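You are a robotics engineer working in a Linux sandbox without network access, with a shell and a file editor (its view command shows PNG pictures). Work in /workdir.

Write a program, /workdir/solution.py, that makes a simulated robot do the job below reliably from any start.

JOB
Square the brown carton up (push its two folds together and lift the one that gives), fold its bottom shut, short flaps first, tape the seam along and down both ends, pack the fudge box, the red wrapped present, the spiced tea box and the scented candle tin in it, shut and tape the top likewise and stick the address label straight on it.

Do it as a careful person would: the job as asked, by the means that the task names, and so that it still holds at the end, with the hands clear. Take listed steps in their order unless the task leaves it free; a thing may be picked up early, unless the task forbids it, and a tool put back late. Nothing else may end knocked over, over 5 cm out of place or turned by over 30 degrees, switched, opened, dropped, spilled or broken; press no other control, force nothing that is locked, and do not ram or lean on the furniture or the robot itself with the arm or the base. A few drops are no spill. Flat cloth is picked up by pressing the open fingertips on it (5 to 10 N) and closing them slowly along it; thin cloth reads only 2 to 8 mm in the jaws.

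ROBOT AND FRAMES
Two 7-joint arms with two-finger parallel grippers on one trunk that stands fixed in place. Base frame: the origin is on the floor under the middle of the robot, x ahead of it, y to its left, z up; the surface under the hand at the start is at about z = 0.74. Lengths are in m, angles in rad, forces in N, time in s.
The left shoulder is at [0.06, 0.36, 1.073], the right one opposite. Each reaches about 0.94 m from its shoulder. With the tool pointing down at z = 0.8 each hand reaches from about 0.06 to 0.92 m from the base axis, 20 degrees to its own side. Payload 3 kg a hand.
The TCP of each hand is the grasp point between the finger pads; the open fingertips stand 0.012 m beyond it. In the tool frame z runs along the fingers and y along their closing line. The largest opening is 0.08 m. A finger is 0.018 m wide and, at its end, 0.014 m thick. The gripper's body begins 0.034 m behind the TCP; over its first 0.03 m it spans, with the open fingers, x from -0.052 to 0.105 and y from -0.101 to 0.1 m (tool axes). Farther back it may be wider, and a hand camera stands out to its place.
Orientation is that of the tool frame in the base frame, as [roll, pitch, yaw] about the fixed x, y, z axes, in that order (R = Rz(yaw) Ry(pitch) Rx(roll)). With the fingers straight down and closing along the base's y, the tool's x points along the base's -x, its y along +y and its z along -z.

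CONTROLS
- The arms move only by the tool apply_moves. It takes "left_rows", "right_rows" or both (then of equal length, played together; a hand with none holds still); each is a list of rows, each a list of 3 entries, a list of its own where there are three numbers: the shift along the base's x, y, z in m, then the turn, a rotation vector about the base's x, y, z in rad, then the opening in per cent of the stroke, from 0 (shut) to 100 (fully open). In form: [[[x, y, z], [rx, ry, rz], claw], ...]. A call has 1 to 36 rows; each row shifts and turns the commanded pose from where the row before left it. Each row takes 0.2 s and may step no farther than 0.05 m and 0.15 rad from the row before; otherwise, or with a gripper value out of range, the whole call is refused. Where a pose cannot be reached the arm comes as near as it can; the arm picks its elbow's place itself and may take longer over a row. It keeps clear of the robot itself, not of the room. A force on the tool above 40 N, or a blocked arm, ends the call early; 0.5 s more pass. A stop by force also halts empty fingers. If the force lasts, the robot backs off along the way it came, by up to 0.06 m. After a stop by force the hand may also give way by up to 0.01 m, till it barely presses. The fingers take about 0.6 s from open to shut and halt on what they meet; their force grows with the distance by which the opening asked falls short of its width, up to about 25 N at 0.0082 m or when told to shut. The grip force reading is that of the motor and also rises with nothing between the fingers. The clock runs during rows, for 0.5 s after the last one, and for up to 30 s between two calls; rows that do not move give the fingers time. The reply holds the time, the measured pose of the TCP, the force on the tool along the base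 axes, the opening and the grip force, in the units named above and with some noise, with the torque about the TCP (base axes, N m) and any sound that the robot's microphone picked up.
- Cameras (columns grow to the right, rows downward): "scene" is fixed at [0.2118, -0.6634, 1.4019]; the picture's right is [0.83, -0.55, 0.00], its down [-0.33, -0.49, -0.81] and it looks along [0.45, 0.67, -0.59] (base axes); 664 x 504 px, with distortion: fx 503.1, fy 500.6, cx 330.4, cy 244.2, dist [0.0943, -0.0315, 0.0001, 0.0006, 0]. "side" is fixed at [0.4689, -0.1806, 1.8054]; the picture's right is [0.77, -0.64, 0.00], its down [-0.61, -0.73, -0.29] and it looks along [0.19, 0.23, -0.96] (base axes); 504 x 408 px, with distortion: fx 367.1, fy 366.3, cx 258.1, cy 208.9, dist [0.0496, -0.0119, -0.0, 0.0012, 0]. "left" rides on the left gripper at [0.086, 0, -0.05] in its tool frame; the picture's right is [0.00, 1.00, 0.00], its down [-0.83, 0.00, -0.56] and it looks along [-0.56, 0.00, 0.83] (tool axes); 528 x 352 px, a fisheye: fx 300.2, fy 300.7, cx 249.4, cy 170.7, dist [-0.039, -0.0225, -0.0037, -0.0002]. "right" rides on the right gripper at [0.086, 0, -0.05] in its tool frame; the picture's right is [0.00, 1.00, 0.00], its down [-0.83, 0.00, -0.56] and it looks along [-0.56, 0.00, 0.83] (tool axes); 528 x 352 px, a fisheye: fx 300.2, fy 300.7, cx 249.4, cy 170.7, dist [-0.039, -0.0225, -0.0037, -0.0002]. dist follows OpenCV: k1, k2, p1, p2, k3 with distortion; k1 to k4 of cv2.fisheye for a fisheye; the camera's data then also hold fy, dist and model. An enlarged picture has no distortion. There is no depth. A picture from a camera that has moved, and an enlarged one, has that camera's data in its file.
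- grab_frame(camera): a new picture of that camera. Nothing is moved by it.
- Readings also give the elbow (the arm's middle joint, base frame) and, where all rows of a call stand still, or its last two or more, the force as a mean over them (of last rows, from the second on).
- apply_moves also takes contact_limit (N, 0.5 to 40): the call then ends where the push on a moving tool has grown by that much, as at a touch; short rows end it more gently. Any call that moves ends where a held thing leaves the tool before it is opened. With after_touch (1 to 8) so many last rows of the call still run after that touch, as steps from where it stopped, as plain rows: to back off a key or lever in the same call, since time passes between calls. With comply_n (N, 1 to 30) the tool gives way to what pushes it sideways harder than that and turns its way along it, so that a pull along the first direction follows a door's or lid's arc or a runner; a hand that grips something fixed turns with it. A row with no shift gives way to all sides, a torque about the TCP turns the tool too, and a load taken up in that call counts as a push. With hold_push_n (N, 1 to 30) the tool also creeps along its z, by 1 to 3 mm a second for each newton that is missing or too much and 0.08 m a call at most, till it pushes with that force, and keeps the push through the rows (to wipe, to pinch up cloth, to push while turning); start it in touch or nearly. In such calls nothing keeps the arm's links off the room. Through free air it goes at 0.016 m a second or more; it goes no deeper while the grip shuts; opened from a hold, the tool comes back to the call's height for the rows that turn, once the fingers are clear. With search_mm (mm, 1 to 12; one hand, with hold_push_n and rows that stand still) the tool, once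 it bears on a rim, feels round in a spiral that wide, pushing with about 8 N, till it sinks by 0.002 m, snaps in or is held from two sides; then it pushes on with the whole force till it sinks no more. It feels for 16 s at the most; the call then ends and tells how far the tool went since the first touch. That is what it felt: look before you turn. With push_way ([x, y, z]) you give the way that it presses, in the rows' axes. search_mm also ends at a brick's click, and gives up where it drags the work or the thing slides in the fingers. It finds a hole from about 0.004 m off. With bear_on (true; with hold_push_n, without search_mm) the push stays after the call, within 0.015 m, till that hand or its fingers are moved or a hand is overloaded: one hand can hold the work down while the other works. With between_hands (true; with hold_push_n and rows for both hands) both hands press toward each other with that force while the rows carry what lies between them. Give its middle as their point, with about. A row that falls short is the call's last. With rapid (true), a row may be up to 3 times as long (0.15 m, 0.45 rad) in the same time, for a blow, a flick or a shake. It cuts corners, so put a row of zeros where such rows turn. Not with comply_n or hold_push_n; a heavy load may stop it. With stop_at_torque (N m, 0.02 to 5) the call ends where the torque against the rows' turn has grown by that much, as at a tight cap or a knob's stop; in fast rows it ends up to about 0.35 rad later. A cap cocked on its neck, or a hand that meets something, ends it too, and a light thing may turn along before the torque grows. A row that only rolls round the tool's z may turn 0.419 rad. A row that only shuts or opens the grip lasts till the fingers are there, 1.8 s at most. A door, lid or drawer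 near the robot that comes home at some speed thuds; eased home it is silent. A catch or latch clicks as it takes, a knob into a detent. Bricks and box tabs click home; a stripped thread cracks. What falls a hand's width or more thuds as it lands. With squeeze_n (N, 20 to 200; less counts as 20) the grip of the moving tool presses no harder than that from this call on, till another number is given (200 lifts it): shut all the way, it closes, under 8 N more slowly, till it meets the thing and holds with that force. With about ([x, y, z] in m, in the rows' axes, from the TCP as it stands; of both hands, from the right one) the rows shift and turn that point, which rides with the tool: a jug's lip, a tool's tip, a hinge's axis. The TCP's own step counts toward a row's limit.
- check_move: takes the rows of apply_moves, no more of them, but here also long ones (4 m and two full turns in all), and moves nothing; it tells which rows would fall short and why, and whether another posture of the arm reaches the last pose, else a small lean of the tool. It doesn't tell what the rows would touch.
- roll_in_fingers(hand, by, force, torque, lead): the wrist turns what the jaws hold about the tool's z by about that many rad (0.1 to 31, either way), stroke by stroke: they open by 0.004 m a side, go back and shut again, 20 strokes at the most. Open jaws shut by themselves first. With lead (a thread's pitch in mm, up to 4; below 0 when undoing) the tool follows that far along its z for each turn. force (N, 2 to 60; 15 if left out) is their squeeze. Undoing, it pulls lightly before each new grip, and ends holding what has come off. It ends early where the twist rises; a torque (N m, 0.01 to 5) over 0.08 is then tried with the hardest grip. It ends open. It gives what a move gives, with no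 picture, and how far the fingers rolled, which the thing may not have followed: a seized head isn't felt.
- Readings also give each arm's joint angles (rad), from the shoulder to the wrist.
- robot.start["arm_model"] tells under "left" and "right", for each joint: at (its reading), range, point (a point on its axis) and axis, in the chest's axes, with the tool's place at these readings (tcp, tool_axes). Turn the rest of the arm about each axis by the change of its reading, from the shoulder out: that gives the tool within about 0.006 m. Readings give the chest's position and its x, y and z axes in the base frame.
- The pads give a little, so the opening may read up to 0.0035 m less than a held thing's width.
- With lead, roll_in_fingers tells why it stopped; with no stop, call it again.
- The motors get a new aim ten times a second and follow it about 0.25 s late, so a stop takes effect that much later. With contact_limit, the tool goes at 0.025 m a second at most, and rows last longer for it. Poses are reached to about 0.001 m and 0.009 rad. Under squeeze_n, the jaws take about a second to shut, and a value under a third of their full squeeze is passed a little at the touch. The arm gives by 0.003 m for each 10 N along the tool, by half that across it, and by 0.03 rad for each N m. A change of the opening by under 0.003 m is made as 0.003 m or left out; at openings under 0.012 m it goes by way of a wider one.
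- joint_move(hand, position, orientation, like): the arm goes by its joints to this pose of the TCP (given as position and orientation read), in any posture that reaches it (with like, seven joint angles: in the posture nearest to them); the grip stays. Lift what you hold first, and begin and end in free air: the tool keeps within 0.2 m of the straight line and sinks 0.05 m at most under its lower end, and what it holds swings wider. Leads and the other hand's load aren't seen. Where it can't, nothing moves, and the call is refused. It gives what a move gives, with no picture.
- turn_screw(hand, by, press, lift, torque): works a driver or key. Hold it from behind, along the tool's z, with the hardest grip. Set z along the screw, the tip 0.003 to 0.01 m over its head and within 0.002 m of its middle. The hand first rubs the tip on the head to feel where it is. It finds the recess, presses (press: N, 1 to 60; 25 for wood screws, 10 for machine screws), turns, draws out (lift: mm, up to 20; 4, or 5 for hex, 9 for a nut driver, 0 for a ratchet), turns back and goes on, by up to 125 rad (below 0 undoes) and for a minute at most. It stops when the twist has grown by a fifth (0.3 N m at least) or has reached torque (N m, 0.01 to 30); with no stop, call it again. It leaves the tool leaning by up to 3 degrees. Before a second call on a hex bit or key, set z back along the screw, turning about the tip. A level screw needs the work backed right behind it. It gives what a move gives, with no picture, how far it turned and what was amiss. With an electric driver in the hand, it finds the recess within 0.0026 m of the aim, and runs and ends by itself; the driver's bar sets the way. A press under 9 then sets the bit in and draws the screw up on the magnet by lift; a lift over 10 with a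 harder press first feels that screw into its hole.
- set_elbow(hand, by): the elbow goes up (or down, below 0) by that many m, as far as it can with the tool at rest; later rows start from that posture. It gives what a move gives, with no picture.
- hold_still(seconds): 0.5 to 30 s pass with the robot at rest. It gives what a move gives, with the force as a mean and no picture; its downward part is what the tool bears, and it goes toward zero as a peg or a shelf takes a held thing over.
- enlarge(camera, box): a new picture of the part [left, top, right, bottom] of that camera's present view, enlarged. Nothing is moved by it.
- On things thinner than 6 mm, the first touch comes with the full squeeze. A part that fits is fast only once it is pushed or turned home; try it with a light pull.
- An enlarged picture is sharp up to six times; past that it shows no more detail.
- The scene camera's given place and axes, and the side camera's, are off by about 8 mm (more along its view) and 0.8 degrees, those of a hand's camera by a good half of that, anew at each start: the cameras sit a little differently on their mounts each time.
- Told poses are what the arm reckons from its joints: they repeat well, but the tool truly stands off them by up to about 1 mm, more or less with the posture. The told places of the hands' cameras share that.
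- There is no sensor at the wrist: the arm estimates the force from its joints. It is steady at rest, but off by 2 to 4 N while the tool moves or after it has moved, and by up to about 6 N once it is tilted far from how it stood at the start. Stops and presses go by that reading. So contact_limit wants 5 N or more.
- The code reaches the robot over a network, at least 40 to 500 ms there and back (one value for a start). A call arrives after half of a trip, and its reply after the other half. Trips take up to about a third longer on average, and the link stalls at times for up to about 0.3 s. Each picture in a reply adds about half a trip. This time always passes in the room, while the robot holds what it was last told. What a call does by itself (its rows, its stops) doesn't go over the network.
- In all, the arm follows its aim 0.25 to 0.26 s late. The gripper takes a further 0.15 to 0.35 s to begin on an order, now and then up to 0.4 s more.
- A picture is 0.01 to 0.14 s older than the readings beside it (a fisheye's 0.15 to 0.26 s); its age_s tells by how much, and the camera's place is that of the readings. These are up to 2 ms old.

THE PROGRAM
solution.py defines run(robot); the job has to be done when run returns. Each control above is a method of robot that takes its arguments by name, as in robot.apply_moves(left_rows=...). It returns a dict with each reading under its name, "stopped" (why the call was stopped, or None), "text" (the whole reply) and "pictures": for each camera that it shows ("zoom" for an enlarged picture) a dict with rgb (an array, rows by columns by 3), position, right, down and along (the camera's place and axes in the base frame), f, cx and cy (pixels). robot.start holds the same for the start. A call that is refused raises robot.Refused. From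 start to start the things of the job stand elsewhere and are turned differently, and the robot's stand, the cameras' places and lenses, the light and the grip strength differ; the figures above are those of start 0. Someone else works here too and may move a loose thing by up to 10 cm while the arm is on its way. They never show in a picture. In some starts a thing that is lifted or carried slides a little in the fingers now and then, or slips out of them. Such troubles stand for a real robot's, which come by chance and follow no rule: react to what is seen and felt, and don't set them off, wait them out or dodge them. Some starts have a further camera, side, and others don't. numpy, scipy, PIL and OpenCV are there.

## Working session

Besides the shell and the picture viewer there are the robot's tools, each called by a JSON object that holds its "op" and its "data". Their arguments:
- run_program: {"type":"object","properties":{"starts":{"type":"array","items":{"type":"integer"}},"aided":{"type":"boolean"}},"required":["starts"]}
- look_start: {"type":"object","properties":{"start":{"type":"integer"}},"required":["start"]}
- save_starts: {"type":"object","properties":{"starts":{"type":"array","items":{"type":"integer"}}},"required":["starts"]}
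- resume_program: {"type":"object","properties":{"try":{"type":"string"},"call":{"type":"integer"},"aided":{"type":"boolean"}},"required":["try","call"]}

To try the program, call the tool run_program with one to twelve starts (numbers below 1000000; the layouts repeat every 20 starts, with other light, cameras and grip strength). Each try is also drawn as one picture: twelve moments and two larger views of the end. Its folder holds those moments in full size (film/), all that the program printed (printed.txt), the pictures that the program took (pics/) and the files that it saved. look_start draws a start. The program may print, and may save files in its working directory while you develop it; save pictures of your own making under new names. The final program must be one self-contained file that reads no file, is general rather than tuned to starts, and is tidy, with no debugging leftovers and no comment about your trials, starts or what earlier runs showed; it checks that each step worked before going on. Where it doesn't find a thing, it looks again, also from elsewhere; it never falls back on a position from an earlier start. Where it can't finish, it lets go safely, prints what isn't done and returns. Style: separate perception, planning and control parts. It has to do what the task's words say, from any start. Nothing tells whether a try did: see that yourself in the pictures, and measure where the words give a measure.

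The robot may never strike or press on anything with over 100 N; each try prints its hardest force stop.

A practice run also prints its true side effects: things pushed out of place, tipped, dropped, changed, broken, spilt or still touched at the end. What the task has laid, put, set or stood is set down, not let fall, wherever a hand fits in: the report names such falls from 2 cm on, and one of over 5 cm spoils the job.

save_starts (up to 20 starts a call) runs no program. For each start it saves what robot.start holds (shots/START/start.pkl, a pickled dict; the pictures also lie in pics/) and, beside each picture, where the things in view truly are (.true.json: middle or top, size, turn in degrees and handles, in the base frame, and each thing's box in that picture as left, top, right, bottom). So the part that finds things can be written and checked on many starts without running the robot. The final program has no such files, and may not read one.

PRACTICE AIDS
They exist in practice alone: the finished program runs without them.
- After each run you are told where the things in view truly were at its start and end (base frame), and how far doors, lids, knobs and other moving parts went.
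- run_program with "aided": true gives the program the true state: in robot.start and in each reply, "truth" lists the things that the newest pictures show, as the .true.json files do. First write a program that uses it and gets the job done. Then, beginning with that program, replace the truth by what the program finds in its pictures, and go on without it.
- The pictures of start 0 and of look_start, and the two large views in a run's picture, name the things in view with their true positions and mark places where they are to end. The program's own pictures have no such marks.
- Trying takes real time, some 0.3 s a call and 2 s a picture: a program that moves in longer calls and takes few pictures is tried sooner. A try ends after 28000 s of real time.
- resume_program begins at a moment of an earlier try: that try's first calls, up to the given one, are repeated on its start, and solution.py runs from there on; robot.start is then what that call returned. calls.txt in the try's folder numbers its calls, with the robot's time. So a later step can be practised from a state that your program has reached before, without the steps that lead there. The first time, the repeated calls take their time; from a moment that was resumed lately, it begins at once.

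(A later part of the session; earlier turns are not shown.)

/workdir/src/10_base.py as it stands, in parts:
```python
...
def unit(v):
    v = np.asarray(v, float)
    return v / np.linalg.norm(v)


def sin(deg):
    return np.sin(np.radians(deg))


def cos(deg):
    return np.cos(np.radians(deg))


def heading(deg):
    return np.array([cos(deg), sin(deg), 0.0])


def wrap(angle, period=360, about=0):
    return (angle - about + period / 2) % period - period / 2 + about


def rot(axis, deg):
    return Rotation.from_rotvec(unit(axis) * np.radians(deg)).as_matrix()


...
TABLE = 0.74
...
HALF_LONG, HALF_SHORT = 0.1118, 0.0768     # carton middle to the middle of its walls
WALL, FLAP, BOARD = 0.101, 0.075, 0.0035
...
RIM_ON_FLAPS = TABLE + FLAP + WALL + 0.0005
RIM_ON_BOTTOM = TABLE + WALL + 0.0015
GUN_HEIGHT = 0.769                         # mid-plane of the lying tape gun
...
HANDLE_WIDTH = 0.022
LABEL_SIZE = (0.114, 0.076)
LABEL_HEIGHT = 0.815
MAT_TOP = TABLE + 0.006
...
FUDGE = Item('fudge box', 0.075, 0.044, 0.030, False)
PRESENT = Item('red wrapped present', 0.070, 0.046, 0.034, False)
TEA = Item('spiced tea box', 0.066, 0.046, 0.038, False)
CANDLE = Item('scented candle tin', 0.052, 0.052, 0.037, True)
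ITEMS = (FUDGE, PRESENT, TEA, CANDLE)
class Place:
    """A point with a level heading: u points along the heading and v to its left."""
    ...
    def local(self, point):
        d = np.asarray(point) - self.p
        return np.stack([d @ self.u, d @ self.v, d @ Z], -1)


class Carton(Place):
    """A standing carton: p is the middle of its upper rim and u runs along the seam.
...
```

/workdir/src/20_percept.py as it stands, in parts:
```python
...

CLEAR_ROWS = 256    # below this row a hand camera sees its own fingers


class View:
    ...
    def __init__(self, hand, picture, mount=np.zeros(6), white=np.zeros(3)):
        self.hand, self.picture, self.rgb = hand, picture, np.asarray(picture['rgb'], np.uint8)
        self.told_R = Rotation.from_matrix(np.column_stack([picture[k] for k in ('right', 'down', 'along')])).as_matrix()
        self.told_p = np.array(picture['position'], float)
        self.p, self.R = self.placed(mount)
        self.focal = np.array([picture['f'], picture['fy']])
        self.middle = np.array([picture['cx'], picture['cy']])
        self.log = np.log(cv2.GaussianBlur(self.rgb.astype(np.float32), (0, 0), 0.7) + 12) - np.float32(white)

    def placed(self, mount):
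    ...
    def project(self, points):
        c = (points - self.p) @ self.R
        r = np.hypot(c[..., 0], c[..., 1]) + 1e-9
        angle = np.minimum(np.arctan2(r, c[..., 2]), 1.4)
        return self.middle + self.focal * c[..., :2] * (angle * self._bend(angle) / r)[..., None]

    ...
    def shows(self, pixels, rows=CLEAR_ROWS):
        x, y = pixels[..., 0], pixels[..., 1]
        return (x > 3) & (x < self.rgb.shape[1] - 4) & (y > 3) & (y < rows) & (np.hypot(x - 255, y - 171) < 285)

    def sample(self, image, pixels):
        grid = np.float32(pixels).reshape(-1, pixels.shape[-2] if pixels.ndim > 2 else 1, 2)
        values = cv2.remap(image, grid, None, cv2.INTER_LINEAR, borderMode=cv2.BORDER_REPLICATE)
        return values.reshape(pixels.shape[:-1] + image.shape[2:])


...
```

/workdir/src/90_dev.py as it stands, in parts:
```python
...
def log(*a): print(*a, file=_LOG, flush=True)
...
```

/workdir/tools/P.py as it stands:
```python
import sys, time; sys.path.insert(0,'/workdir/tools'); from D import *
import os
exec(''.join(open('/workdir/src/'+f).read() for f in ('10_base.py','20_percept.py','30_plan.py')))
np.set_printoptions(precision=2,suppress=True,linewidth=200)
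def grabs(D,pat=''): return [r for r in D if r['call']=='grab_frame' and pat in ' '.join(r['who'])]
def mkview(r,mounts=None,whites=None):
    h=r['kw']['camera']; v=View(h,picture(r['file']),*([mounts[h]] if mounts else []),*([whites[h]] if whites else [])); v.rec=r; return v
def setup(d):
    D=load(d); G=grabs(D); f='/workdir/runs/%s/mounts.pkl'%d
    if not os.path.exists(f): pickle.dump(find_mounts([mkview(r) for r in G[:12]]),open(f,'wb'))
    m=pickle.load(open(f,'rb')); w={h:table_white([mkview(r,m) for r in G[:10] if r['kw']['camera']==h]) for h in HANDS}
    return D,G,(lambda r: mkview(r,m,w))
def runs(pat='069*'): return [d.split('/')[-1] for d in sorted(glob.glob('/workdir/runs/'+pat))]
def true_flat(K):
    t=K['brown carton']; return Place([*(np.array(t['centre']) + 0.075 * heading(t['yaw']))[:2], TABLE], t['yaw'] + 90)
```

```bash
cd /workdir; python3 - <<'E'
s=open('src/20_percept.py').read()
s=s.replace('''        self.log = np.log(cv2.GaussianBlur(self.rgb.astype(np.float32), (0, 0), 0.7) + 12) - np.float32(white)
''','''        self.log = np.log(cv2.GaussianBlur(self.rgb.astype(np.float32), (0, 0), 0.8) + 12) - np.float32(white)
        self.colour = self.log @ np.float32([[1, 0, 0], [-1, 1, 1], [0, -1, 0]])    # red-green, green-blue, light
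        gx, gy = (cv2.Sobel(self.colour, -1, *order) * np.float32([1.5, 1.5, 1]) / 8 for order in ((1, 0), (0, 1)))
        # an edge's squared contrast, as a vector at twice the angle of its normal
        self.edges = np.dstack([(gx * gx - gy * gy).sum(-1), (2 * gx * gy).sum(-1)])
        clipped = self.edges / (np.linalg.norm(self.edges, axis=-1, keepdims=True) + CLEAR_EDGE ** 2)
        self.wide_edges = cv2.GaussianBlur(clipped, (0, 0), 1.8)
''')
s=s.replace('''own fingers
''','''own fingers
CLEAR_EDGE = 0.04   # change of log colour per pixel
''',1)
s=s.replace('''    def sample(self, image, pixels):''','''    def trace(self, points, directions):
        """Where points on edges appear, and the edges' normals there."""
        pixels = self.project(points)
        along = self.project(points + 0.001 * directions) - pixels
        return pixels, along[..., ::-1] * [1, -1] / (np.linalg.norm(along, axis=-1, keepdims=True) + 1e-9)

    def sample(self, image, pixels):''')
open('src/20_percept.py','w').write(s)
E
cat > src/21_fit.py <<'E'


# A thing's shape in its own frame: edges (start, end) and faces (corner and two sides).
Shape = namedtuple('Shape', 'edges faces')
# A pose is (x, y, z, yaw, *joints); `shape` takes the joints and `coloured` is the thing's colour test.
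Model = namedtuple('Model', 'shape coloured')
Sighting = namedtuple('Sighting', 'pose edges colour')


def placed(shape, pose):
    R = rot(Z, pose[3])
    faces = np.asarray(shape.faces, float) @ R.T
    faces[:, 0] += pose[:3]
    return Shape(np.asarray(shape.edges, float) @ R.T + pose[:3], faces)


def edge_points(shape, count):
    """Points along the edges, the edges' directions and the length that each point stands for."""
    start, span = shape.edges[:, 0], shape.edges[:, 1] - shape.edges[:, 0]
    length = np.linalg.norm(span, axis=-1)
    points = start[:, None] + ((np.arange(count) + 0.5) / count)[:, None] * span[:, None]
    return points.reshape(-1, 3), np.repeat(span / length[:, None], count, 0), np.repeat(length / count, count)


def face_points(shape):
    shares = np.array([(1, a, b) for a in (0.2, 0.5, 0.8) for b in (0.2, 0.5, 0.8)])
    return (shares @ shape.faces).reshape(-1, 3)


def hidden(view, shape, points):
    corner, a, b = shape.faces.transpose(1, 0, 2)
    normal = np.cross(a, b)
    rays = points - view.p
    share = np.sum((corner - view.p) * normal, -1) / (rays @ normal.T + 1e-12)
    hit = view.p + share[..., None] * rays[:, None] - corner
    s, t = (np.sum(hit * side, -1) / np.sum(normal ** 2, -1) for side in (np.cross(b, normal), np.cross(normal, a)))
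    before = (1 - share) * np.linalg.norm(rays, axis=-1, keepdims=True) > 0.003
    return np.any(before & (s > 0) & (s < 1) & (t > 0) & (t < 1), axis=1)


def along_normal(field, normals):
    x, y = normals[..., 0], normals[..., 1]
    return field[..., 0] * (x * x - y * y) + field[..., 1] * 2 * x * y


def rough_scores(views, model, pose, shifts):
    """How well edges and colours bear out the pose, for each of its shifts."""
    shape = placed(model.shape(*pose[4:]), pose)
    points, directions, lengths = edge_points(shape, max(2, 100 // len(shape.edges) // 2))
    edges = colour = length = spots = 0
    for view in views:
        free = ~hidden(view, shape, points)
        pixels, normals = view.trace(points[free] + shifts[:, None], directions[free])
        weights = view.shows(pixels) * lengths[free]
        edges += np.sum(weights * np.maximum(along_normal(view.sample(view.wide_edges, pixels), normals), 0), -1)
        length += np.maximum(weights.sum(-1), 0.7 * lengths[free].sum())
        pixels = view.project(face_points(shape) + shifts[:, None])
        colour += np.sum(view.shows(pixels) * model.coloured(*view.sample(view.colour, pixels).transpose(2, 0, 1)), -1)
        spots += np.maximum(view.shows(pixels).sum(-1), 0.7 * pixels.shape[1])
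    return edges / length * colour / spots


def edge_offsets(view, pixels, normals, reach):
    """How far off along its normal each point finds an edge, and how surely."""
    steps = np.arange(-3 * reach - 1, 3 * reach + 1.01, 0.5)
    field = view.sample(view.edges, pixels[:, None] + steps[:, None] * normals[:, None])
    contrast = np.maximum(2 * along_normal(field, normals[:, None]) - np.linalg.norm(field, axis=-1), 0)
    peaks = contrast == ndimage.maximum_filter1d(contrast, 3)
    weights = peaks * contrast / (contrast + CLEAR_EDGE ** 2) * np.exp(-0.5 * (steps / reach) ** 2)
    total = weights.sum(1)
    return weights @ steps / (total + 1e-9), total / (total + 0.15)


def refine(views, model, start, spread):
    """Pulls the model's edges onto those of the pictures."""
    pose, free = np.array(start, float), np.flatnonzero(spread)
    for reach in (4, 4, 3, 3, 2, 2, 2, 1.5, 1.5, 1.2, 1.2, 1.2):
        shape = placed(model.shape(*pose[4:]), pose)
        points, directions, lengths = edge_points(shape, 10)
        nudged = [pose + 0.01 * spread * (np.arange(len(pose)) == k) for k in free]
        nudged = np.array([edge_points(placed(model.shape(*p[4:]), p), 10)[0] for p in nudged])
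        rows, sides, found, length = [np.eye(len(free))], [(start - pose)[free] / spread[free]], 0, 1e-9
        for view in views:
            pixels, normals = view.trace(points, directions)
            seen = view.shows(pixels) & ~hidden(view, shape, points)
            if seen.any():
                offsets, trust = edge_offsets(view, pixels[seen], normals[seen], reach)
                slopes = np.sum((view.project(nudged[:, seen]) - pixels[seen]) * normals[seen], -1).T / 0.01
                weights = np.sqrt(trust * lengths[seen] / lengths.mean()) / (1 + reach)
                rows.append(slopes * weights[:, None])
                sides.append(offsets * weights)
                found, length = found + trust @ lengths[seen], length + lengths[seen].sum()
        pose[free] += spread[free] * np.linalg.lstsq(np.vstack(rows), np.concatenate(sides), rcond=None)[0]
    colours = []
    for view in views:
        pixels = view.project(face_points(shape))
        colours += list(model.coloured(*view.sample(view.colour, pixels).T)[view.shows(pixels)])
    return Sighting(pose, found / length, np.sum(colours) / max(len(colours), len(face_points(shape)) / 2))


def locate(views, model, guess, spread, reach, swing, scans=()):
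    """The best fit within `reach` and `swing` of the guess; `scans` lists joints with values to try."""
    guess, spread = np.array(guess, float), np.array(spread, float)
    shape = placed(model.shape(*guess[4:]), guess)
    step = 0.018 * min(np.linalg.norm(view.p - guess[:3]) for view in views)
    turn = np.degrees(step / np.linalg.norm(shape.edges[..., :2] - guess[:2], axis=-1).max())
    line, yaws = (np.arange(-(half // by), half // by + 1) * by for half, by in ((reach, step), (swing, turn)))
    shifts = np.stack(np.meshgrid(line, line, [0.0]), -1).reshape(-1, 3)
    poses = [guess + yaw * (np.arange(len(guess)) == 3) for yaw in yaws]
    scores = np.array([rough_scores(views, model, pose, shifts) for pose in poses])
    cube = scores.reshape(len(yaws), len(line), len(line))
    peaks = np.argwhere(scores == ndimage.maximum_filter(cube, 3).reshape(scores.shape))
    sightings = []
    for i, j in sorted(peaks, key=lambda peak: -scores[tuple(peak)])[:4]:
        pose = poses[i].copy()
        pose[:3] += shifts[j]
        for k, values in scans:
            tries = [np.where(np.arange(len(pose)) == k, value, pose) for value in values]
            pose = max(tries, key=lambda p: rough_scores(views, model, p, np.zeros((1, 3)))[0])
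        sightings.append(refine(views, model, pose, spread))
    return max(sightings, key=lambda sighting: sighting.edges * sighting.colour)


# -------------------------------------------------------------- shapes and colours

def outline(corner, a, b):
    ring = [corner, corner + a, corner + a + b, corner + b]
    return list(zip(ring, ring[1:] + ring[:1]))


def level_face(middle, length, width):
    return np.array(middle) - length / 2 * X - width / 2 * Y, length * X, width * Y


def circle(middle, radius):
    ring = [np.array(middle) + 1.011 * radius * heading(a) for a in range(0, 360, 20)]
    return list(zip(ring, ring[1:] + ring[:1]))


def sheet_shape(length, width):
    face = level_face((0, 0, 0), length, width)
    return Shape(outline(*face), [face])


def box_shape(length, width, height):
    """A box that hangs from the middle of its top."""
    top = level_face((0, 0, 0), length, width)
    sides = [(a, b - a, -height * Z) for a, b in outline(*top)]
    return Shape([edge for side in sides for edge in outline(*side)[:3]], [top] + sides)


def tin_shape(width):
    return Shape(circle((0, 0, 0), width / 2), [level_face((0, 0, 0), 0.9 * width, 0.9 * width)])


def gun_shape():
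    handle, hub = level_face((-0.091, -0.017, 0.013), 0.13, HANDLE_WIDTH), (0.032, 0.008, 0.027)
    return Shape(outline(*handle) + circle(hub, 0.055) + circle(hub, 0.038), [handle, level_face(hub, 0.06, 0.06)])


def carton_shape(height, shear, *angles):
    """The walls, which reach `height` below the rim, and the upper flaps."""
    carton = Carton((0, 0, 0), 0, shear)
    across = HALF_SHORT * heading(90 + shear)
    edges, faces = [], []
    for (name, span), angle in zip((('near', -across), ('far', across), ('left', -HALF_LONG * X), ('right', HALF_LONG * X)), angles):
        hinge, inward = carton.hinge(name)
        wall = (hinge * [1, 1, 0] - span, 2 * span, -height * Z)
        span = span - 0.004 * unit(span)
        flap = (hinge - span, 2 * span, FLAP * (sin(angle) * inward + cos(angle) * Z))
        edges += outline(*wall)[1:3] + outline(*flap)
        faces += [wall, flap]
    return Shape(edges, faces)


def is_card(red, yellow, light):
    return (red > 0.12) & (red < 0.48) & (yellow > 0.17) & (yellow < 0.9)


def is_red(red, yellow, light):
    return (red > 0.25) & (red > 2 * yellow)


def is_green(red, yellow, light):
    return (red < -0.08) & (yellow > 0.04)


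def is_blue(red, yellow, light):
    return (red < 0) & (yellow < -0.1)


def is_cream(red, yellow, light):
    return (red > -0.04) & (red < 0.2) & (yellow > 0.07) & (yellow < 0.3)


def is_white(red, yellow, light):
    return (abs(red + 0.05) < 0.1) & (abs(yellow + 0.03) < 0.1) & (light > 0)
E
sed -i "s/('10_base.py','20_percept.py','30_plan.py')/sorted(f for f in os.listdir('\/workdir\/src') if f[0] in '123')/" tools/P.py
cat >> tools/P.py <<'E'
def draw(v,model,pose,scale=2,col=(0,255,0),im=None):
    if im is None: im=cv2.resize(v.rgb[:,:,::-1],None,fx=scale,fy=scale,interpolation=cv2.INTER_CUBIC)
    sh=placed(model.shape(*pose[4:]),np.array(pose,float)); p=edge_points(sh,12)[0]; px=v.project(p[~hidden(v,sh,p)])
    for q in px: cv2.circle(im,tuple(np.round(((q+0.5)*scale-0.5)*8).astype(int).tolist()),7,col,-1,cv2.LINE_AA,3)
    return im
def sheet(ims,cols,out='/tmp/m.png'):
    ims=list(ims); ims+=[np.zeros_like(ims[0])]*(-len(ims)%cols); cv2.imwrite(out,np.vstack([np.hstack(ims[i:i+cols]) for i in range(0,len(ims),cols)]))
E
cat > /tmp/f.py <<'E'
exec(open('/workdir/tools/P.py').read())
M=Model(lambda: sheet_shape(0.251,0.372),is_card)
for d in runs():
    D,G,mk=setup(d); o=d[-2:]
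    for k in (10,12):
        V=[mk(r) for r in G[k:k+2]]; T=true_flat(G[k+1]['known']); t=time.time()
        s=locate(V,M,(0.65,-0.13,TABLE+0.0045,0),(.01,.01,.003,5),0.13,45)
        o+='  | %s z%.1f y%.1f e%.2f c%.2f %.1fs %s'%(T.local(s.pose[:3])[:2]*1000,(s.pose[2]-TABLE)*1000,wrap(s.pose[3]-T.yaw,180),s.edges,s.colour,time.time()-t,'' if any('brown carton' in r['fresh'] for r in G[k:k+2]) else 'stale')
    print(o)
E
python3 /tmp/f.py
```

```text
26  | [-0.14 -1.03] z7.1 y-0.2 e0.76 c1.00 0.9s   | [-0.96  0.47] z7.2 y-0.1 e0.76 c1.00 0.7s stale
28  | [0.79 0.16] z8.2 y0.8 e0.76 c1.00 0.9s   | [ 0.58 -0.53] z7.9 y0.6 e0.77 c1.00 0.8s 
29  | [-0.53  0.29] z6.3 y0.4 e0.76 c1.00 0.8s stale  | [-49.91  24.68] z5.9 y0.9 e0.76 c1.00 0.7s stale
30  | [-0.4  -1.18] z7.2 y0.1 e0.77 c1.00 0.8s   | [ 0.25 -1.53] z7.1 y0.5 e0.76 c1.00 0.7s 
32  | [0.04 0.28] z5.9 y0.1 e0.75 c1.00 0.8s stale  | [-91.55  34.38] z5.4 y-7.9 e0.76 c1.00 0.8s stale
33  | [-0.7  -0.59] z7.1 y0.5 e0.76 c1.00 0.8s   | [-0.22 -1.01] z7.1 y0.9 e0.77 c1.00 0.8s stale
34  | [ 0.53 -2.93] z8.3 y0.2 e0.74 c1.00 0.9s stale  | [-36.88  34.63] z8.6 y28.7 e0.77 c1.00 0.9s stale
35  | [-0.47 -2.59] z6.9 y0.4 e0.77 c1.00 0.9s   | [ 0.21 -1.55] z6.6 y0.7 e0.77 c1.00 0.7s stale
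36  | [-0.21 -2.03] z8.1 y0.3 e0.76 c1.00 0.8s   | [-0.64 -1.76] z7.6 y-0.1 e0.75 c1.00 0.7s stale
37  | [ 1.29 -3.25] z7.0 y0.3 e0.71 c1.00 0.8s   | [ 0.41 -2.52] z8.0 y0.2 e0.77 c1.00 0.8s 
```

```bash
cd /workdir; cat >> tools/P.py <<'E'
def true_carton(recs):
    F={}; [F.update(r['fresh']) for r in recs]
    if 'brown carton' not in F: return None
    t=F['brown carton']; c=np.array(t['centre']); sg=1 if c[2]>0.83 else -1; yaw=t['yaw']
    w=[(180-t['now'] if 'back' in n else t['now']) for n,t in F.items() if n.endswith('wall') and 'now' in t]; w=w[0] if w else 90
    m=c+HALF_SHORT*heading(yaw+sg*w)
    if 'brown carton back wall' in F: m=(c+F['brown carton back wall']['centre'])/2
    if 'brown carton left wall' in F and 'brown carton right wall' in F:
        d=np.array(F['brown carton right wall']['centre'])-F['brown carton left wall']['centre']; yaw=np.degrees(np.arctan2(d[1],d[0]))
    C=Carton([*m[:2],RIM_ON_FLAPS if sg>0 else RIM_ON_BOTTOM],wrap(yaw,180,20),sg*(w-90)); C.flaps={}
    for n,t in F.items():
        if n.endswith(('bottom flap' if sg>0 else 'top flap')):
            l=C.local(t['pivot']); C.flaps[('far' if l[0]>0 else 'near') if abs(l[0])>abs(l[1]) else ('left' if l[1]>0 else 'right')]=t['now']
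    return C
FL=('near','far','left','right')
def carton_sets(G):
    i=0
    while i<len(G):
        w=[x.split(':')[0] for x in G[i]['who']]
        if 'find_carton' in w and i+1<len(G): yield G[i:i+2]; i+=2
        elif 'shut_and_tape' in w and 'take_gun' not in w and G[i]['kw']['camera']=='right' and 'find_carton' in str(G[i-1]['who']): yield G[i:i+1]; i+=1
        else: i+=1
E
cat > /tmp/f.py <<'E'
exec(open('/workdir/tools/P.py').read())
rng=np.random.default_rng(0); ims=[]
for d in sys.argv[1:]:
    D,G,mk=setup(d)
    for S in carton_sets(G):
        T=true_carton(S)
        if T is None: print('no truth'); continue
        V=[mk(r) for r in S]; t=time.time(); M=Model(lambda *j: carton_shape(T.p[2]-TABLE,*j),is_card)
        fl=np.array([T.flaps.get(k,np.nan) for k in FL]); g=np.array([min((-63,0,64,90),key=lambda a:abs(a-f)) if f==f else 90 for f in fl])
        s=locate(V,M,(*(T.p+[*rng.uniform(-.015,.015,2),0]),T.yaw+rng.uniform(-8,8),0,*g),(.01,.01,.002,5,5,10,10,10,10),0.03,12)
        print(d[-2:],S[0]['file'][-13:-4].split('/')[-1][:3],len(S),'%s y%.1f s%.1f (%.1f) fl %s %s e%.2f c%.2f %.1fs'%((T.local(s.pose[:3])*1000).round(1),s.pose[3]-T.yaw,s.pose[4]-T.shear,T.shear,(s.pose[5:]-fl).round(0),fl.round(0),s.edges,s.colour,time.time()-t))
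        ims+=[draw(v,M,s.pose,1.2) for v in V]
sheet(ims[:12],3); sheet(ims[12:24],3,'/tmp/m2.png')
E
python3 /tmp/f.py 069_start26 069_start36
```

```text
26 051 2 [ 1.3  0.3 -0.1] y-0.1 s-0.4 (8.3) fl [-1. -1. -0. -1.] [-0.  0.  0.  0.] e0.72 c1.00 0.1s
26 063 2 [0.5 0.6 0.9] y0.3 s-0.4 (-2.7) fl [-1. -0. -0.  0.] [-0.  0.  0.  0.] e0.72 c0.99 0.1s
26 070 2 [0.6 1.1 0.6] y-0.2 s-0.0 (-3.1) fl [-0. -0. -1. -0.] [ -0.   0. -63. -62.] e0.75 c0.99 0.2s
26 078 2 [-0.3  0.3  1.9] y-0.1 s0.2 (-0.7) fl [ 3.  1. -1. -2.] [ 63.  64. -62. -62.] e0.78 c0.97 0.2s
26 097 1 [ 1.1 -1.9  2.1] y0.0 s0.7 (-2.3) fl [ 0. -0. -1. -3.] [90. 90. 90. 90.] e0.73 c1.00 0.2s
26 150 2 [-0.4  0.7 -0.5] y0.2 s0.6 (-2.4) fl [ -0.  -0. -21. -23.] [90. 90. 90. 90.] e0.68 c0.95 0.2s
26 167 2 [0.4 1.1 0.8] y0.1 s-0.3 (2.4) fl [-1. -0. -0. -1.] [0. 0. 0. 0.] e0.75 c0.92 0.2s
26 175 2 [0.7 0.3 0.2] y-0.3 s0.2 (2.4) fl [ 0.  0. -0. -1.] [-64. -62. -63. -62.] e0.79 c1.00 0.3s
26 241 2 [0.8 0.9 0.7] y-0.1 s0.2 (2.4) fl [-0. -1. -1. -1.] [-64. -62. -63. -62.] e0.77 c0.99 0.1s
26 249 2 [0.1 0.3 2.1] y0.2 s-0.3 (2.4) fl [ 3.  1. -1. -2.] [ 62.  62. -63. -62.] e0.76 c0.95 0.3s
26 265 1 [ 0.3 -0.5  0.8] y0.3 s-0.3 (2.4) fl [ 0. -1. -1. -2.] [90. 90. 90. 89.] e0.71 c0.97 0.2s
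26 315 2 [-0.8  0.1  0.6] y0.1 s0.3 (2.3) fl [ -0.  -1. -21.  -6.] [90. 90. 90. 90.] e0.68 c0.97 0.2s
26 342 2 [-0.3  0.3 -0.1] y0.3 s0.1 (2.3) fl [-0.  0. -8. -1.] [90. 90. 90. 90.] e0.67 c0.84 0.2s
36 050 2 [-0.   0.2  1. ] y-0.0 s-0.3 (8.8) fl [-1. -0. -0. -1.] [-0. -0.  0. -0.] e0.71 c1.00 0.1s
36 061 2 [-0.3 -0.2  1.9] y0.2 s-0.5 (-2.4) fl [-0. -0. -0. -0.] [-0. -0.  0. -0.] e0.72 c1.00 0.1s
36 069 2 [-0.1  0.1  1.9] y-0.1 s-0.2 (-2.4) fl [-0. -0. -0.  0.] [ -0.  -0. -62. -62.] e0.77 c1.00 0.1s
36 077 2 [-0.9 -0.1  2.8] y0.1 s0.0 (0.0) fl [ 3.  1. -1. -1.] [ 63.  64. -62. -62.] e0.77 c0.98 0.1s
36 095 1 [ 1.3 -1.1  2. ] y-0.2 s0.7 (-1.0) fl [ 0. -0. -1. -3.] [90. 90. 90. 90.] e0.75 c0.99 0.2s
36 148 2 [-0.8 -0.1  1.9] y0.3 s0.4 (-1.1) fl [ 0. -3. -7. -8.] [90. 90. 90. 90.] e0.63 c0.97 0.2s
36 164 2 [0.1 0.2 1.9] y-0.1 s-0.2 (1.0) fl [-1.  0. -0. -0.] [-0.  0.  2.  0.] e0.73 c0.99 0.2s
36 172 2 [ 0.3 -0.2  1.2] y0.1 s0.2 (1.0) fl [ 0.  0. -0. -1.] [-63. -63. -62. -63.] e0.79 c1.00 0.3s
36 238 2 [0.1 0.1 1.7] y-0.1 s0.1 (1.0) fl [-0. -0. -0. -1.] [-63. -63. -62. -62.] e0.76 c0.99 0.2s
36 244 2 [-0.9 -0.1  3. ] y0.1 s-0.2 (1.0) fl [ 3.  1. -1. -2.] [ 60.  64. -62. -62.] e0.76 c0.96 0.2s
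36 261 1 [-0.2 -0.5  1.5] y0.5 s0.0 (1.0) fl [ 0. -0. -0. -3.] [90. 90. 90. 90.] e0.77 c0.97 0.2s
36 309 2 [-0.8 -0.2  1.5] y-0.0 s0.2 (1.0) fl [-10.  -2.  -9.  -6.] [90. 90. 90. 90.] e0.58 c0.99 0.2s
36 336 2 [-0.6 -1.3  1.4] y-0.6 s0.4 (1.0) fl [ -0.  -9. -11.   0.] [90. 90. 90. 90.] e0.66 c0.85 0.2s
```

View /tmp/m.png

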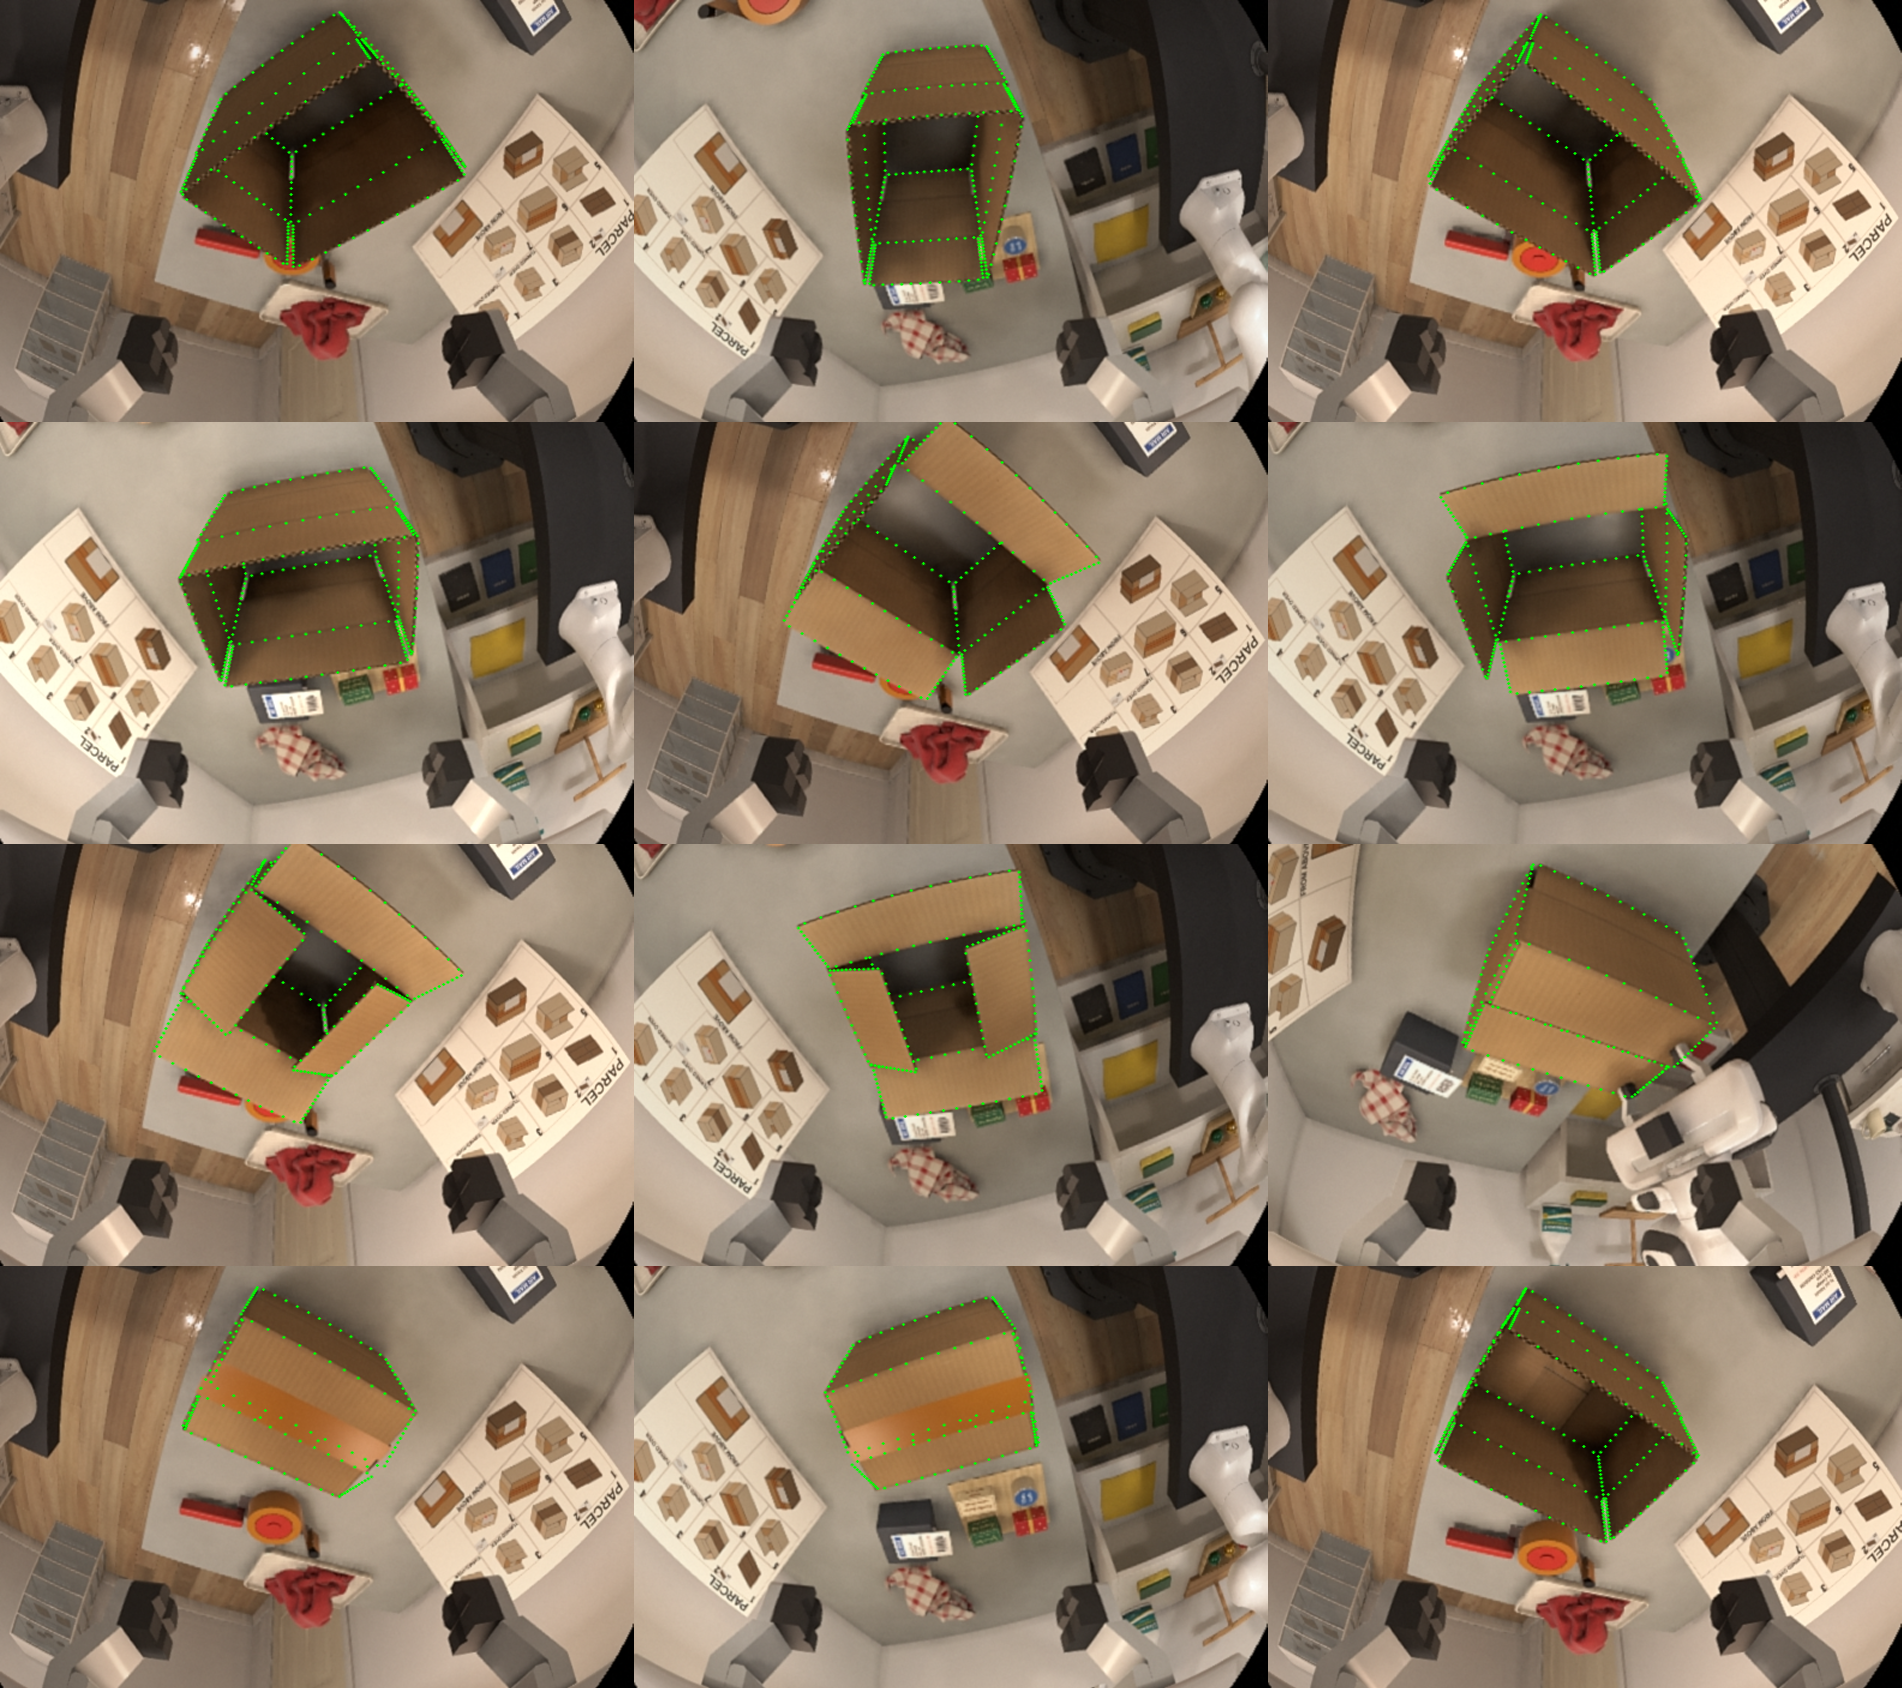

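```bash
cd /workdir; cat > /tmp/f.py <<'E'
exec(open('/workdir/tools/P.py').read())
ims=[]
COL={FUDGE:is_cream,PRESENT:is_red,TEA:is_green,CANDLE:is_blue}
for d in runs():
    D,G,mk=setup(d); K=G[11]['known']
    P=[r for r in G if 'pack' in str(r['who']) or '<lambda>' in str(r['who'])]
    for n,it in enumerate(ITEMS):
        M=Model((lambda: tin_shape(it.width)) if it.round else (lambda: box_shape(it.length,it.width,it.height)),COL[it]); o='%s %-6s'%(d[-2:],it.name[:6])
        t=K[it.name]; T=Place(np.array(t['centre'])+it.height/2*Z,wrap(t['yaw'],180))
        for S in ([G[4]],[G[4],G[6]],P[4*n:4*n+1],P[4*n:4*n+2]):
            if not S: continue
            V=[mk(r) for r in S]; t0=time.time()
            s=locate(V,M,(0.58,0.25,MAT_TOP+it.height,0),(.01,.01,.002,0 if it.round else 5),0.15,0 if it.round else 90)
            o+=' | %s y%4.1f e%.2f c%.2f %.1fs'%(np.round(T.local(s.pose[:3])*1000,1),0 if it.round else wrap(s.pose[3]-T.yaw,180),s.edges,s.colour,time.time()-t0)
        print(o)
E
python3 /tmp/f.py
```

```text
26 fudge  | [-0.   1.1 -0. ] y 0.0 e0.83 c1.00 0.5s | [-0.1  1.   0.4] y-0.0 e0.77 c1.00 0.9s | [-0.5  0.9  0. ] y 0.2 e0.82 c0.96 0.7s | [ 0.5  0.9 -1.7] y 0.2 e0.82 c0.96 20.0s
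26 red wr | [-1.   1.7 -0.6] y 1.2 e0.70 c0.67 0.5s | [-0.5  1.6 -0.2] y 0.7 e0.71 c0.74 1.0s | [ 1.4  2.  -2. ] y 0.3 e0.74 c0.76 0.7s | [ 1.7  1.6 -2.9] y 0.4 e0.76 c0.79 8.5s
26 spiced | [-0.4  0.9 -1. ] y 0.2 e0.79 c0.76 0.5s | [-0.2  0.7 -1.1] y 0.4 e0.79 c0.76 0.9s | [ 0.8  1.9 -2.2] y 1.4 e0.76 c0.82 0.7s | [ 1.2  0.9 -2.7] y 0.6 e0.77 c0.82 19.2s
26 scente | [-1.3  4.7  0.3] y 0.0 e0.84 c0.67 0.1s | [ 0.7  0.4 -1.5] y 0.0 e0.77 c1.00 0.1s | [ 0.6 -0.5 -3.5] y 0.0 e0.85 c1.00 0.1s | [ 1.1 -0.6 -4. ] y 0.0 e0.84 c1.00 0.3s
28 fudge  | [-0.4  1.2  0.2] y-0.1 e0.84 c1.00 0.5s | [-0.1  1.2  0.8] y 0.1 e0.78 c0.99 0.9s | [-0.4  0.8 -0.1] y-0.8 e0.83 c0.91 0.7s | [-0.1  1.  -0.9] y-0.3 e0.82 c0.93 16.5s
28 red wr | [-1.8  1.5 -0.5] y-0.2 e0.73 c0.80 0.5s | [-1.5  1.  -0.3] y 0.2 e0.73 c0.84 1.0s | [ 0.7  1.7 -2.4] y 0.4 e0.76 c0.84 0.8s | [ 0.8  0.9 -1.2] y 0.3 e0.77 c0.80 7.0s
28 spiced | [-0.4  2.  -1.2] y-1.2 e0.73 c0.78 0.5s | [-0.3  1.1 -1. ] y-0.1 e0.77 c0.78 1.0s | [ 0.5  0.8 -1.7] y 0.3 e0.82 c0.73 0.7s | [ 1.3  0.8 -1.9] y 0.1 e0.82 c0.75 15.4s
28 scente | [ 1.  -4.2  0.6] y 0.0 e0.84 c0.67 0.1s | [-0.4 -0.9 -1.1] y 0.0 e0.82 c1.00 0.1s | [-0.2  0.7 -2.7] y 0.0 e0.82 c1.00 0.1s | [-0.6  1.1 -3.3] y 0.0 e0.83 c1.00 0.2s
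29 fudge  | [-1.2  1.1  0.4] y-0.4 e0.81 c1.00 0.5s | [-0.8  1.3  0.5] y 0.3 e0.74 c1.00 0.9s
29 red wr | [-2.9  1.4 -0.5] y 0.3 e0.71 c0.78 0.5s | [-2.3  1.1 -0.2] y 0.4 e0.73 c0.80 0.9s
29 spiced | [-1.4  1.2 -0.8] y 0.7 e0.73 c0.76 0.5s | [-1.1  1.2 -0.8] y 0.5 e0.77 c0.78 0.9s
29 scente | [ 1.4 -5.4  0.6] y 0.0 e0.84 c0.67 0.1s | [-0.5 -1.4 -1.1] y 0.0 e0.82 c1.00 0.1s
30 fudge  | [0.5 0.1 0. ] y 0.1 e0.82 c1.00 0.5s | [ 0.8  0.  -0. ] y 0.6 e0.75 c0.97 0.9s | [ 0.1 -0.1 -0.4] y-0.6 e0.82 c0.87 0.7s | [ 0.8  0.2 -2. ] y-0.3 e0.82 c0.90 16.4s
30 red wr | [-0.2  0.8 -0.7] y-0.6 e0.73 c0.75 0.5s | [-0.2  0.4 -0.7] y-0.2 e0.73 c0.78 1.0s | [ 1.7  1.1 -2.9] y 0.6 e0.69 c0.80 0.8s | [ 1.5  0.6 -2.5] y 0.1 e0.74 c0.82 6.8s
30 spiced | [1.5 6.8 0.7] y-1.5 e0.69 c0.76 0.5s | [ 1.5 -0.3 -1.4] y 0.1 e0.79 c0.79 1.0s | [ 2.3 -0.2 -2. ] y 0.8 e0.82 c0.78 0.7s | [ 2.1 -0.2 -2.7] y 0.4 e0.83 c0.81 14.8s
30 scente | [-1.7  3.4  0.6] y 0.0 e0.84 c0.67 0.1s | [-0.1 -0.2 -1.3] y 0.0 e0.84 c1.00 0.1s | [-0.7 -1.1 -3.8] y 0.0 e0.85 c1.00 0.1s | [ 0.1 -1.5 -4.3] y 0.0 e0.83 c1.00 0.2s
32 fudge  | [-0.7  2.3  0.3] y 0.0 e0.82 c1.00 0.5s | [-0.4  2.1  0.8] y 0.0 e0.73 c0.99 0.9s
32 red wr | [-2.4  2.8 -0.4] y-0.6 e0.67 c0.76 0.5s | [-1.8  2.4 -0.1] y-0.5 e0.68 c0.84 0.9s
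32 spiced | [-0.4  8.4  0.5] y 0.5 e0.67 c0.78 0.5s | [ 0.1  2.3 -1. ] y-0.3 e0.77 c0.73 0.9s
32 scente | [-2.6 -4.2  0.8] y 0.0 e0.84 c0.67 0.1s | [-2.3 -0.2 -1.7] y 0.0 e0.80 c1.00 0.1s
33 fudge  | [-0.9  0.5  0.4] y 0.6 e0.84 c1.00 0.5s | [-1.1  0.2  1.4] y 0.6 e0.72 c1.00 0.9s | [-1.4 -0.2 -0.3] y-0.7 e0.78 c0.91 0.7s | [-0.8 -0.6 -1.5] y-0.0 e0.79 c0.96 17.1s
33 red wr | [-3.1  0.7 -0.6] y-0.5 e0.64 c0.80 0.5s | [-2.6 -0.4  0.1] y 0.8 e0.67 c0.82 1.0s | [ 0.4  0.4 -3.1] y 0.3 e0.72 c0.80 0.7s | [ 0.4 -0.5 -2.7] y 0.3 e0.73 c0.78 6.7s
33 spiced | [-2.4  4.8 -0. ] y 4.0 e0.63 c0.76 0.5s | [-1.4 -0.4 -0.6] y-0.1 e0.75 c0.71 0.9s
33 scente | [ 2.6 -5.4  0.5] y 0.0 e0.84 c0.67 0.1s | [ 0.9 -1.4 -0.6] y 0.0 e0.79 c1.00 0.1s
34 fudge  | [-0.3 -0.7  0.2] y 0.4 e0.82 c1.00 0.5s | [-0.1 -0.9  0.8] y 0.3 e0.78 c0.97 0.9s
34 red wr | [-1.5 -0.5 -0.2] y 0.7 e0.74 c0.59 0.4s | [-1.1 -0.2  0. ] y-0.6 e0.75 c0.72 0.8s
34 spiced | [-0.  -0.2 -0.8] y 0.1 e0.79 c0.76 0.4s | [ 0.3 -0.5 -0.2] y 0.2 e0.80 c0.82 0.8s
34 scente | [ 0.7 -2.5 -0.3] y 0.0 e0.74 c1.00 0.1s | [ 1.5 -1.  -4.3] y 0.0 e0.78 c1.00 0.1s
35 fudge  | [ 0.1 -1.9  0.3] y-0.1 e0.83 c1.00 0.5s | [-0.2 -1.8 -0.2] y-0.3 e0.76 c1.00 0.9s
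35 red wr | [-1.1 -1.8 -0.5] y-0.8 e0.69 c0.67 0.4s | [-0.9 -1.7 -0.7] y-0.8 e0.72 c0.72 0.8s
35 spiced | [ 0.  -2.4 -0.9] y-1.1 e0.69 c0.73 0.4s | [ 0.1 -2.1 -1.7] y-0.7 e0.75 c0.80 0.8s
35 scente | [-3.8  4.4  0.6] y 0.0 e0.85 c0.67 0.1s | [-2.4  0.6 -2.2] y 0.0 e0.80 c1.00 0.1s
36 fudge  | [-0.6  0.4  0.3] y 0.3 e0.82 c1.00 0.5s | [-0.9  0.5  0. ] y-0.1 e0.77 c0.99 0.9s | [-1.2  0.5  0.4] y-0.2 e0.81 c1.00 0.7s | [-0.1  0.7 -1. ] y 0.1 e0.82 c0.98 17.7s
36 red wr | [-2.1  1.2 -0.7] y 0.4 e0.69 c0.68 0.5s | [-30.4   1.6  -0.7] y-0.4 e0.67 c0.76 0.9s | [ 0.5  1.5 -1.7] y 0.1 e0.75 c0.76 0.7s | [ 0.8  1.3 -1.4] y-0.1 e0.79 c0.80 8.0s
36 spiced | [ 1.   4.4 -0.3] y-7.7 e0.61 c0.76 0.5s | [-0.5  0.7 -1.3] y-0.5 e0.77 c0.71 0.9s | [ 0.8  1.1 -1.5] y 0.5 e0.75 c0.82 0.7s | [ 1.6  1.1 -2.3] y 0.2 e0.78 c0.84 15.6s
36 scente | [-1.5  2.8 -1.8] y 0.0 e0.75 c1.00 0.1s | [-0.4  1.1 -4.2] y 0.0 e0.76 c1.00 0.1s | [ 0.3 -1.1 -2.7] y 0.0 e0.85 c1.00 0.1s | [ 0.9 -1.5 -3.5] y 0.0 e0.84 c0.94 0.3s
37 fudge  | [ 0.7 -0.1  0.5] y-0.1 e0.81 c0.91 0.4s | [0.7 0.1 0.5] y 0.0 e0.72 c0.78 0.8s
37 red wr | [-0.5  0.4 -0.6] y-0.8 e0.64 c0.76 0.4s | [-0.4  0.3 -0.6] y-0.6 e0.68 c0.81 0.8s
37 spiced | [1.4 7.8 0.2] y-3.2 e0.67 c0.62 0.4s | [ 0.8 -0.5 -1.9] y-0.2 e0.71 c0.76 0.8s
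37 scente | [ 2.7 -3.3  0.6] y 0.0 e0.82 c0.67 0.1s | [ 0.3  0.8 -1.2] y 0.0 e0.78 c1.00 0.1s
```

```bash
cd /workdir; cat > /tmp/f.py <<'E'
exec(open('/workdir/tools/P.py').read())
ims=[]
MG=Model(gun_shape,is_red); ML=Model(lambda: sheet_shape(*LABEL_SIZE),is_white)
for d in runs():
    D,G,mk=setup(d); o=d[-2:]+' gun'
    for r in [G[5]]+grabs(D,'take_gun'):
        t=(r['known'] if r is not G[5] else G[11]['known'])['red tape gun']; T=Place([*t['centre'][:2],GUN_HEIGHT],t['yaw']); V=[mk(r)]; t0=time.time()
        s=locate(V,MG,(0.64,-0.41,GUN_HEIGHT,8),(.01,.01,.001,5),0.12,40)
        o+=' | %s y%4.1f e%.2f c%.2f %.1fs'%(np.round(T.local(s.pose[:3])*1000,1),wrap(s.pose[3]-T.yaw,180),s.edges,s.colour,time.time()-t0)
    ims.append(draw(V[0],MG,s.pose,2)[:520,200:800]); print(o); o=d[-2:]+' lab'
    L=grabs(D,'stick_label')
    for S in [[G[4],G[6]],L[:1]]:
        if not S: continue
        t=G[11]['known']['address label']; T=Place(t['centre'],t['yaw']+90); V=[mk(r) for r in S]; t0=time.time()
        s=locate(V,ML,(0.755,0.205,LABEL_HEIGHT,0),(.01,.01,.002,5),0.07,35)
        o+=' | %s y%4.1f e%.2f c%.2f %.1fs'%(np.round(T.local(s.pose[:3])*1000,1),wrap(s.pose[3]-T.yaw,180),s.edges,s.colour,time.time()-t0)
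    ims.append(draw(V[0],ML,s.pose,2)[:520,200:800]); print(o)
sheet(ims[:4]+ims[6:8],3)
E
python3 /tmp/f.py
```

```text
26 gun | [ 5.1  1.7 -3.9] y 0.6 e0.82 c1.00 0.9s | [ 4.8  2.1 -2.6] y 0.3 e0.84 c1.00 0.9s | [ 4.8  1.6 -2.6] y 1.0 e0.84 c1.00 0.9s
26 lab | [-1.4  1.1  1.8] y 0.1 e0.83 c0.83 0.2s | [-17.8   1.5   1.2] y-0.1 e0.59 c1.00 0.3s
28 gun | [ 6.   1.4 -3.5] y 1.0 e0.84 c1.00 0.8s | [ 6.1  1.5 -2.3] y 0.7 e0.84 c1.00 1.1s | [ 5.9  1.4 -2.1] y 0.9 e0.84 c1.00 1.1s
28 lab | [-17.4   1.    1. ] y-0.1 e0.60 c1.00 0.2s | [-17.4   0.8   1.4] y 0.1 e0.61 c1.00 0.3s
29 gun | [ 4.8  2.1 -4.7] y 1.0 e0.81 c1.00 0.8s
29 lab | [-2.   1.8  1.9] y 0.1 e0.80 c0.78 0.2s
30 gun | [ 4.8  0.8 -4.1] y 0.7 e0.82 c1.00 0.8s | [ 4.4  0.7 -2.8] y 0.3 e0.83 c1.00 0.9s | [ 4.2  0.5 -2.7] y 0.5 e0.83 c1.00 0.9s
30 lab | [-16.8  -0.2   0.7] y-0.6 e0.65 c1.00 0.2s | [-17.8   0.4   1.3] y-0.7 e0.61 c0.89 0.3s
32 gun | [ 4.   1.2 -4.5] y 1.6 e0.82 c1.00 0.9s
32 lab | [-0.4  3.4  1.5] y-0.3 e0.83 c0.78 0.2s
33 gun | [ 4.2  2.1 -4. ] y 1.4 e0.83 c1.00 0.8s | [ 4.6  2.4 -3.1] y 1.0 e0.84 c1.00 1.2s
33 lab | [-19.1   0.2   1.8] y-0.5 e0.63 c1.00 0.2s
34 gun | [ 5.6  1.1 -3.4] y 1.5 e0.83 c1.00 0.9s
34 lab | [-17.1  -0.2   1.1] y 0.1 e0.63 c1.00 0.2s
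35 gun | [ 4.3 -0.5 -4.8] y 1.3 e0.80 c1.00 0.8s | [ 4.4 -0.6 -3.3] y 0.7 e0.83 c1.00 1.2s
35 lab | [-19.8  -1.6   2. ] y-0.2 e0.65 c1.00 0.2s
36 gun | [ 4.2  1.7 -3.5] y 1.3 e0.83 c1.00 0.8s | [ 4.5  1.7 -2.2] y 0.8 e0.83 c1.00 0.9s | [ 4.3  2.2 -2.4] y 0.8 e0.84 c1.00 1.0s
36 lab | [-17.5   1.7   0.7] y-0.4 e0.64 c1.00 0.2s | [-17.3   1.3   1.4] y-0.3 e0.62 c1.00 0.3s
37 gun | [ 5.7 -0.8 -4. ] y 0.5 e0.82 c1.00 0.7s
37 lab | [-1.1 -0.   2.1] y-0.1 e0.78 c0.78 0.2s
```

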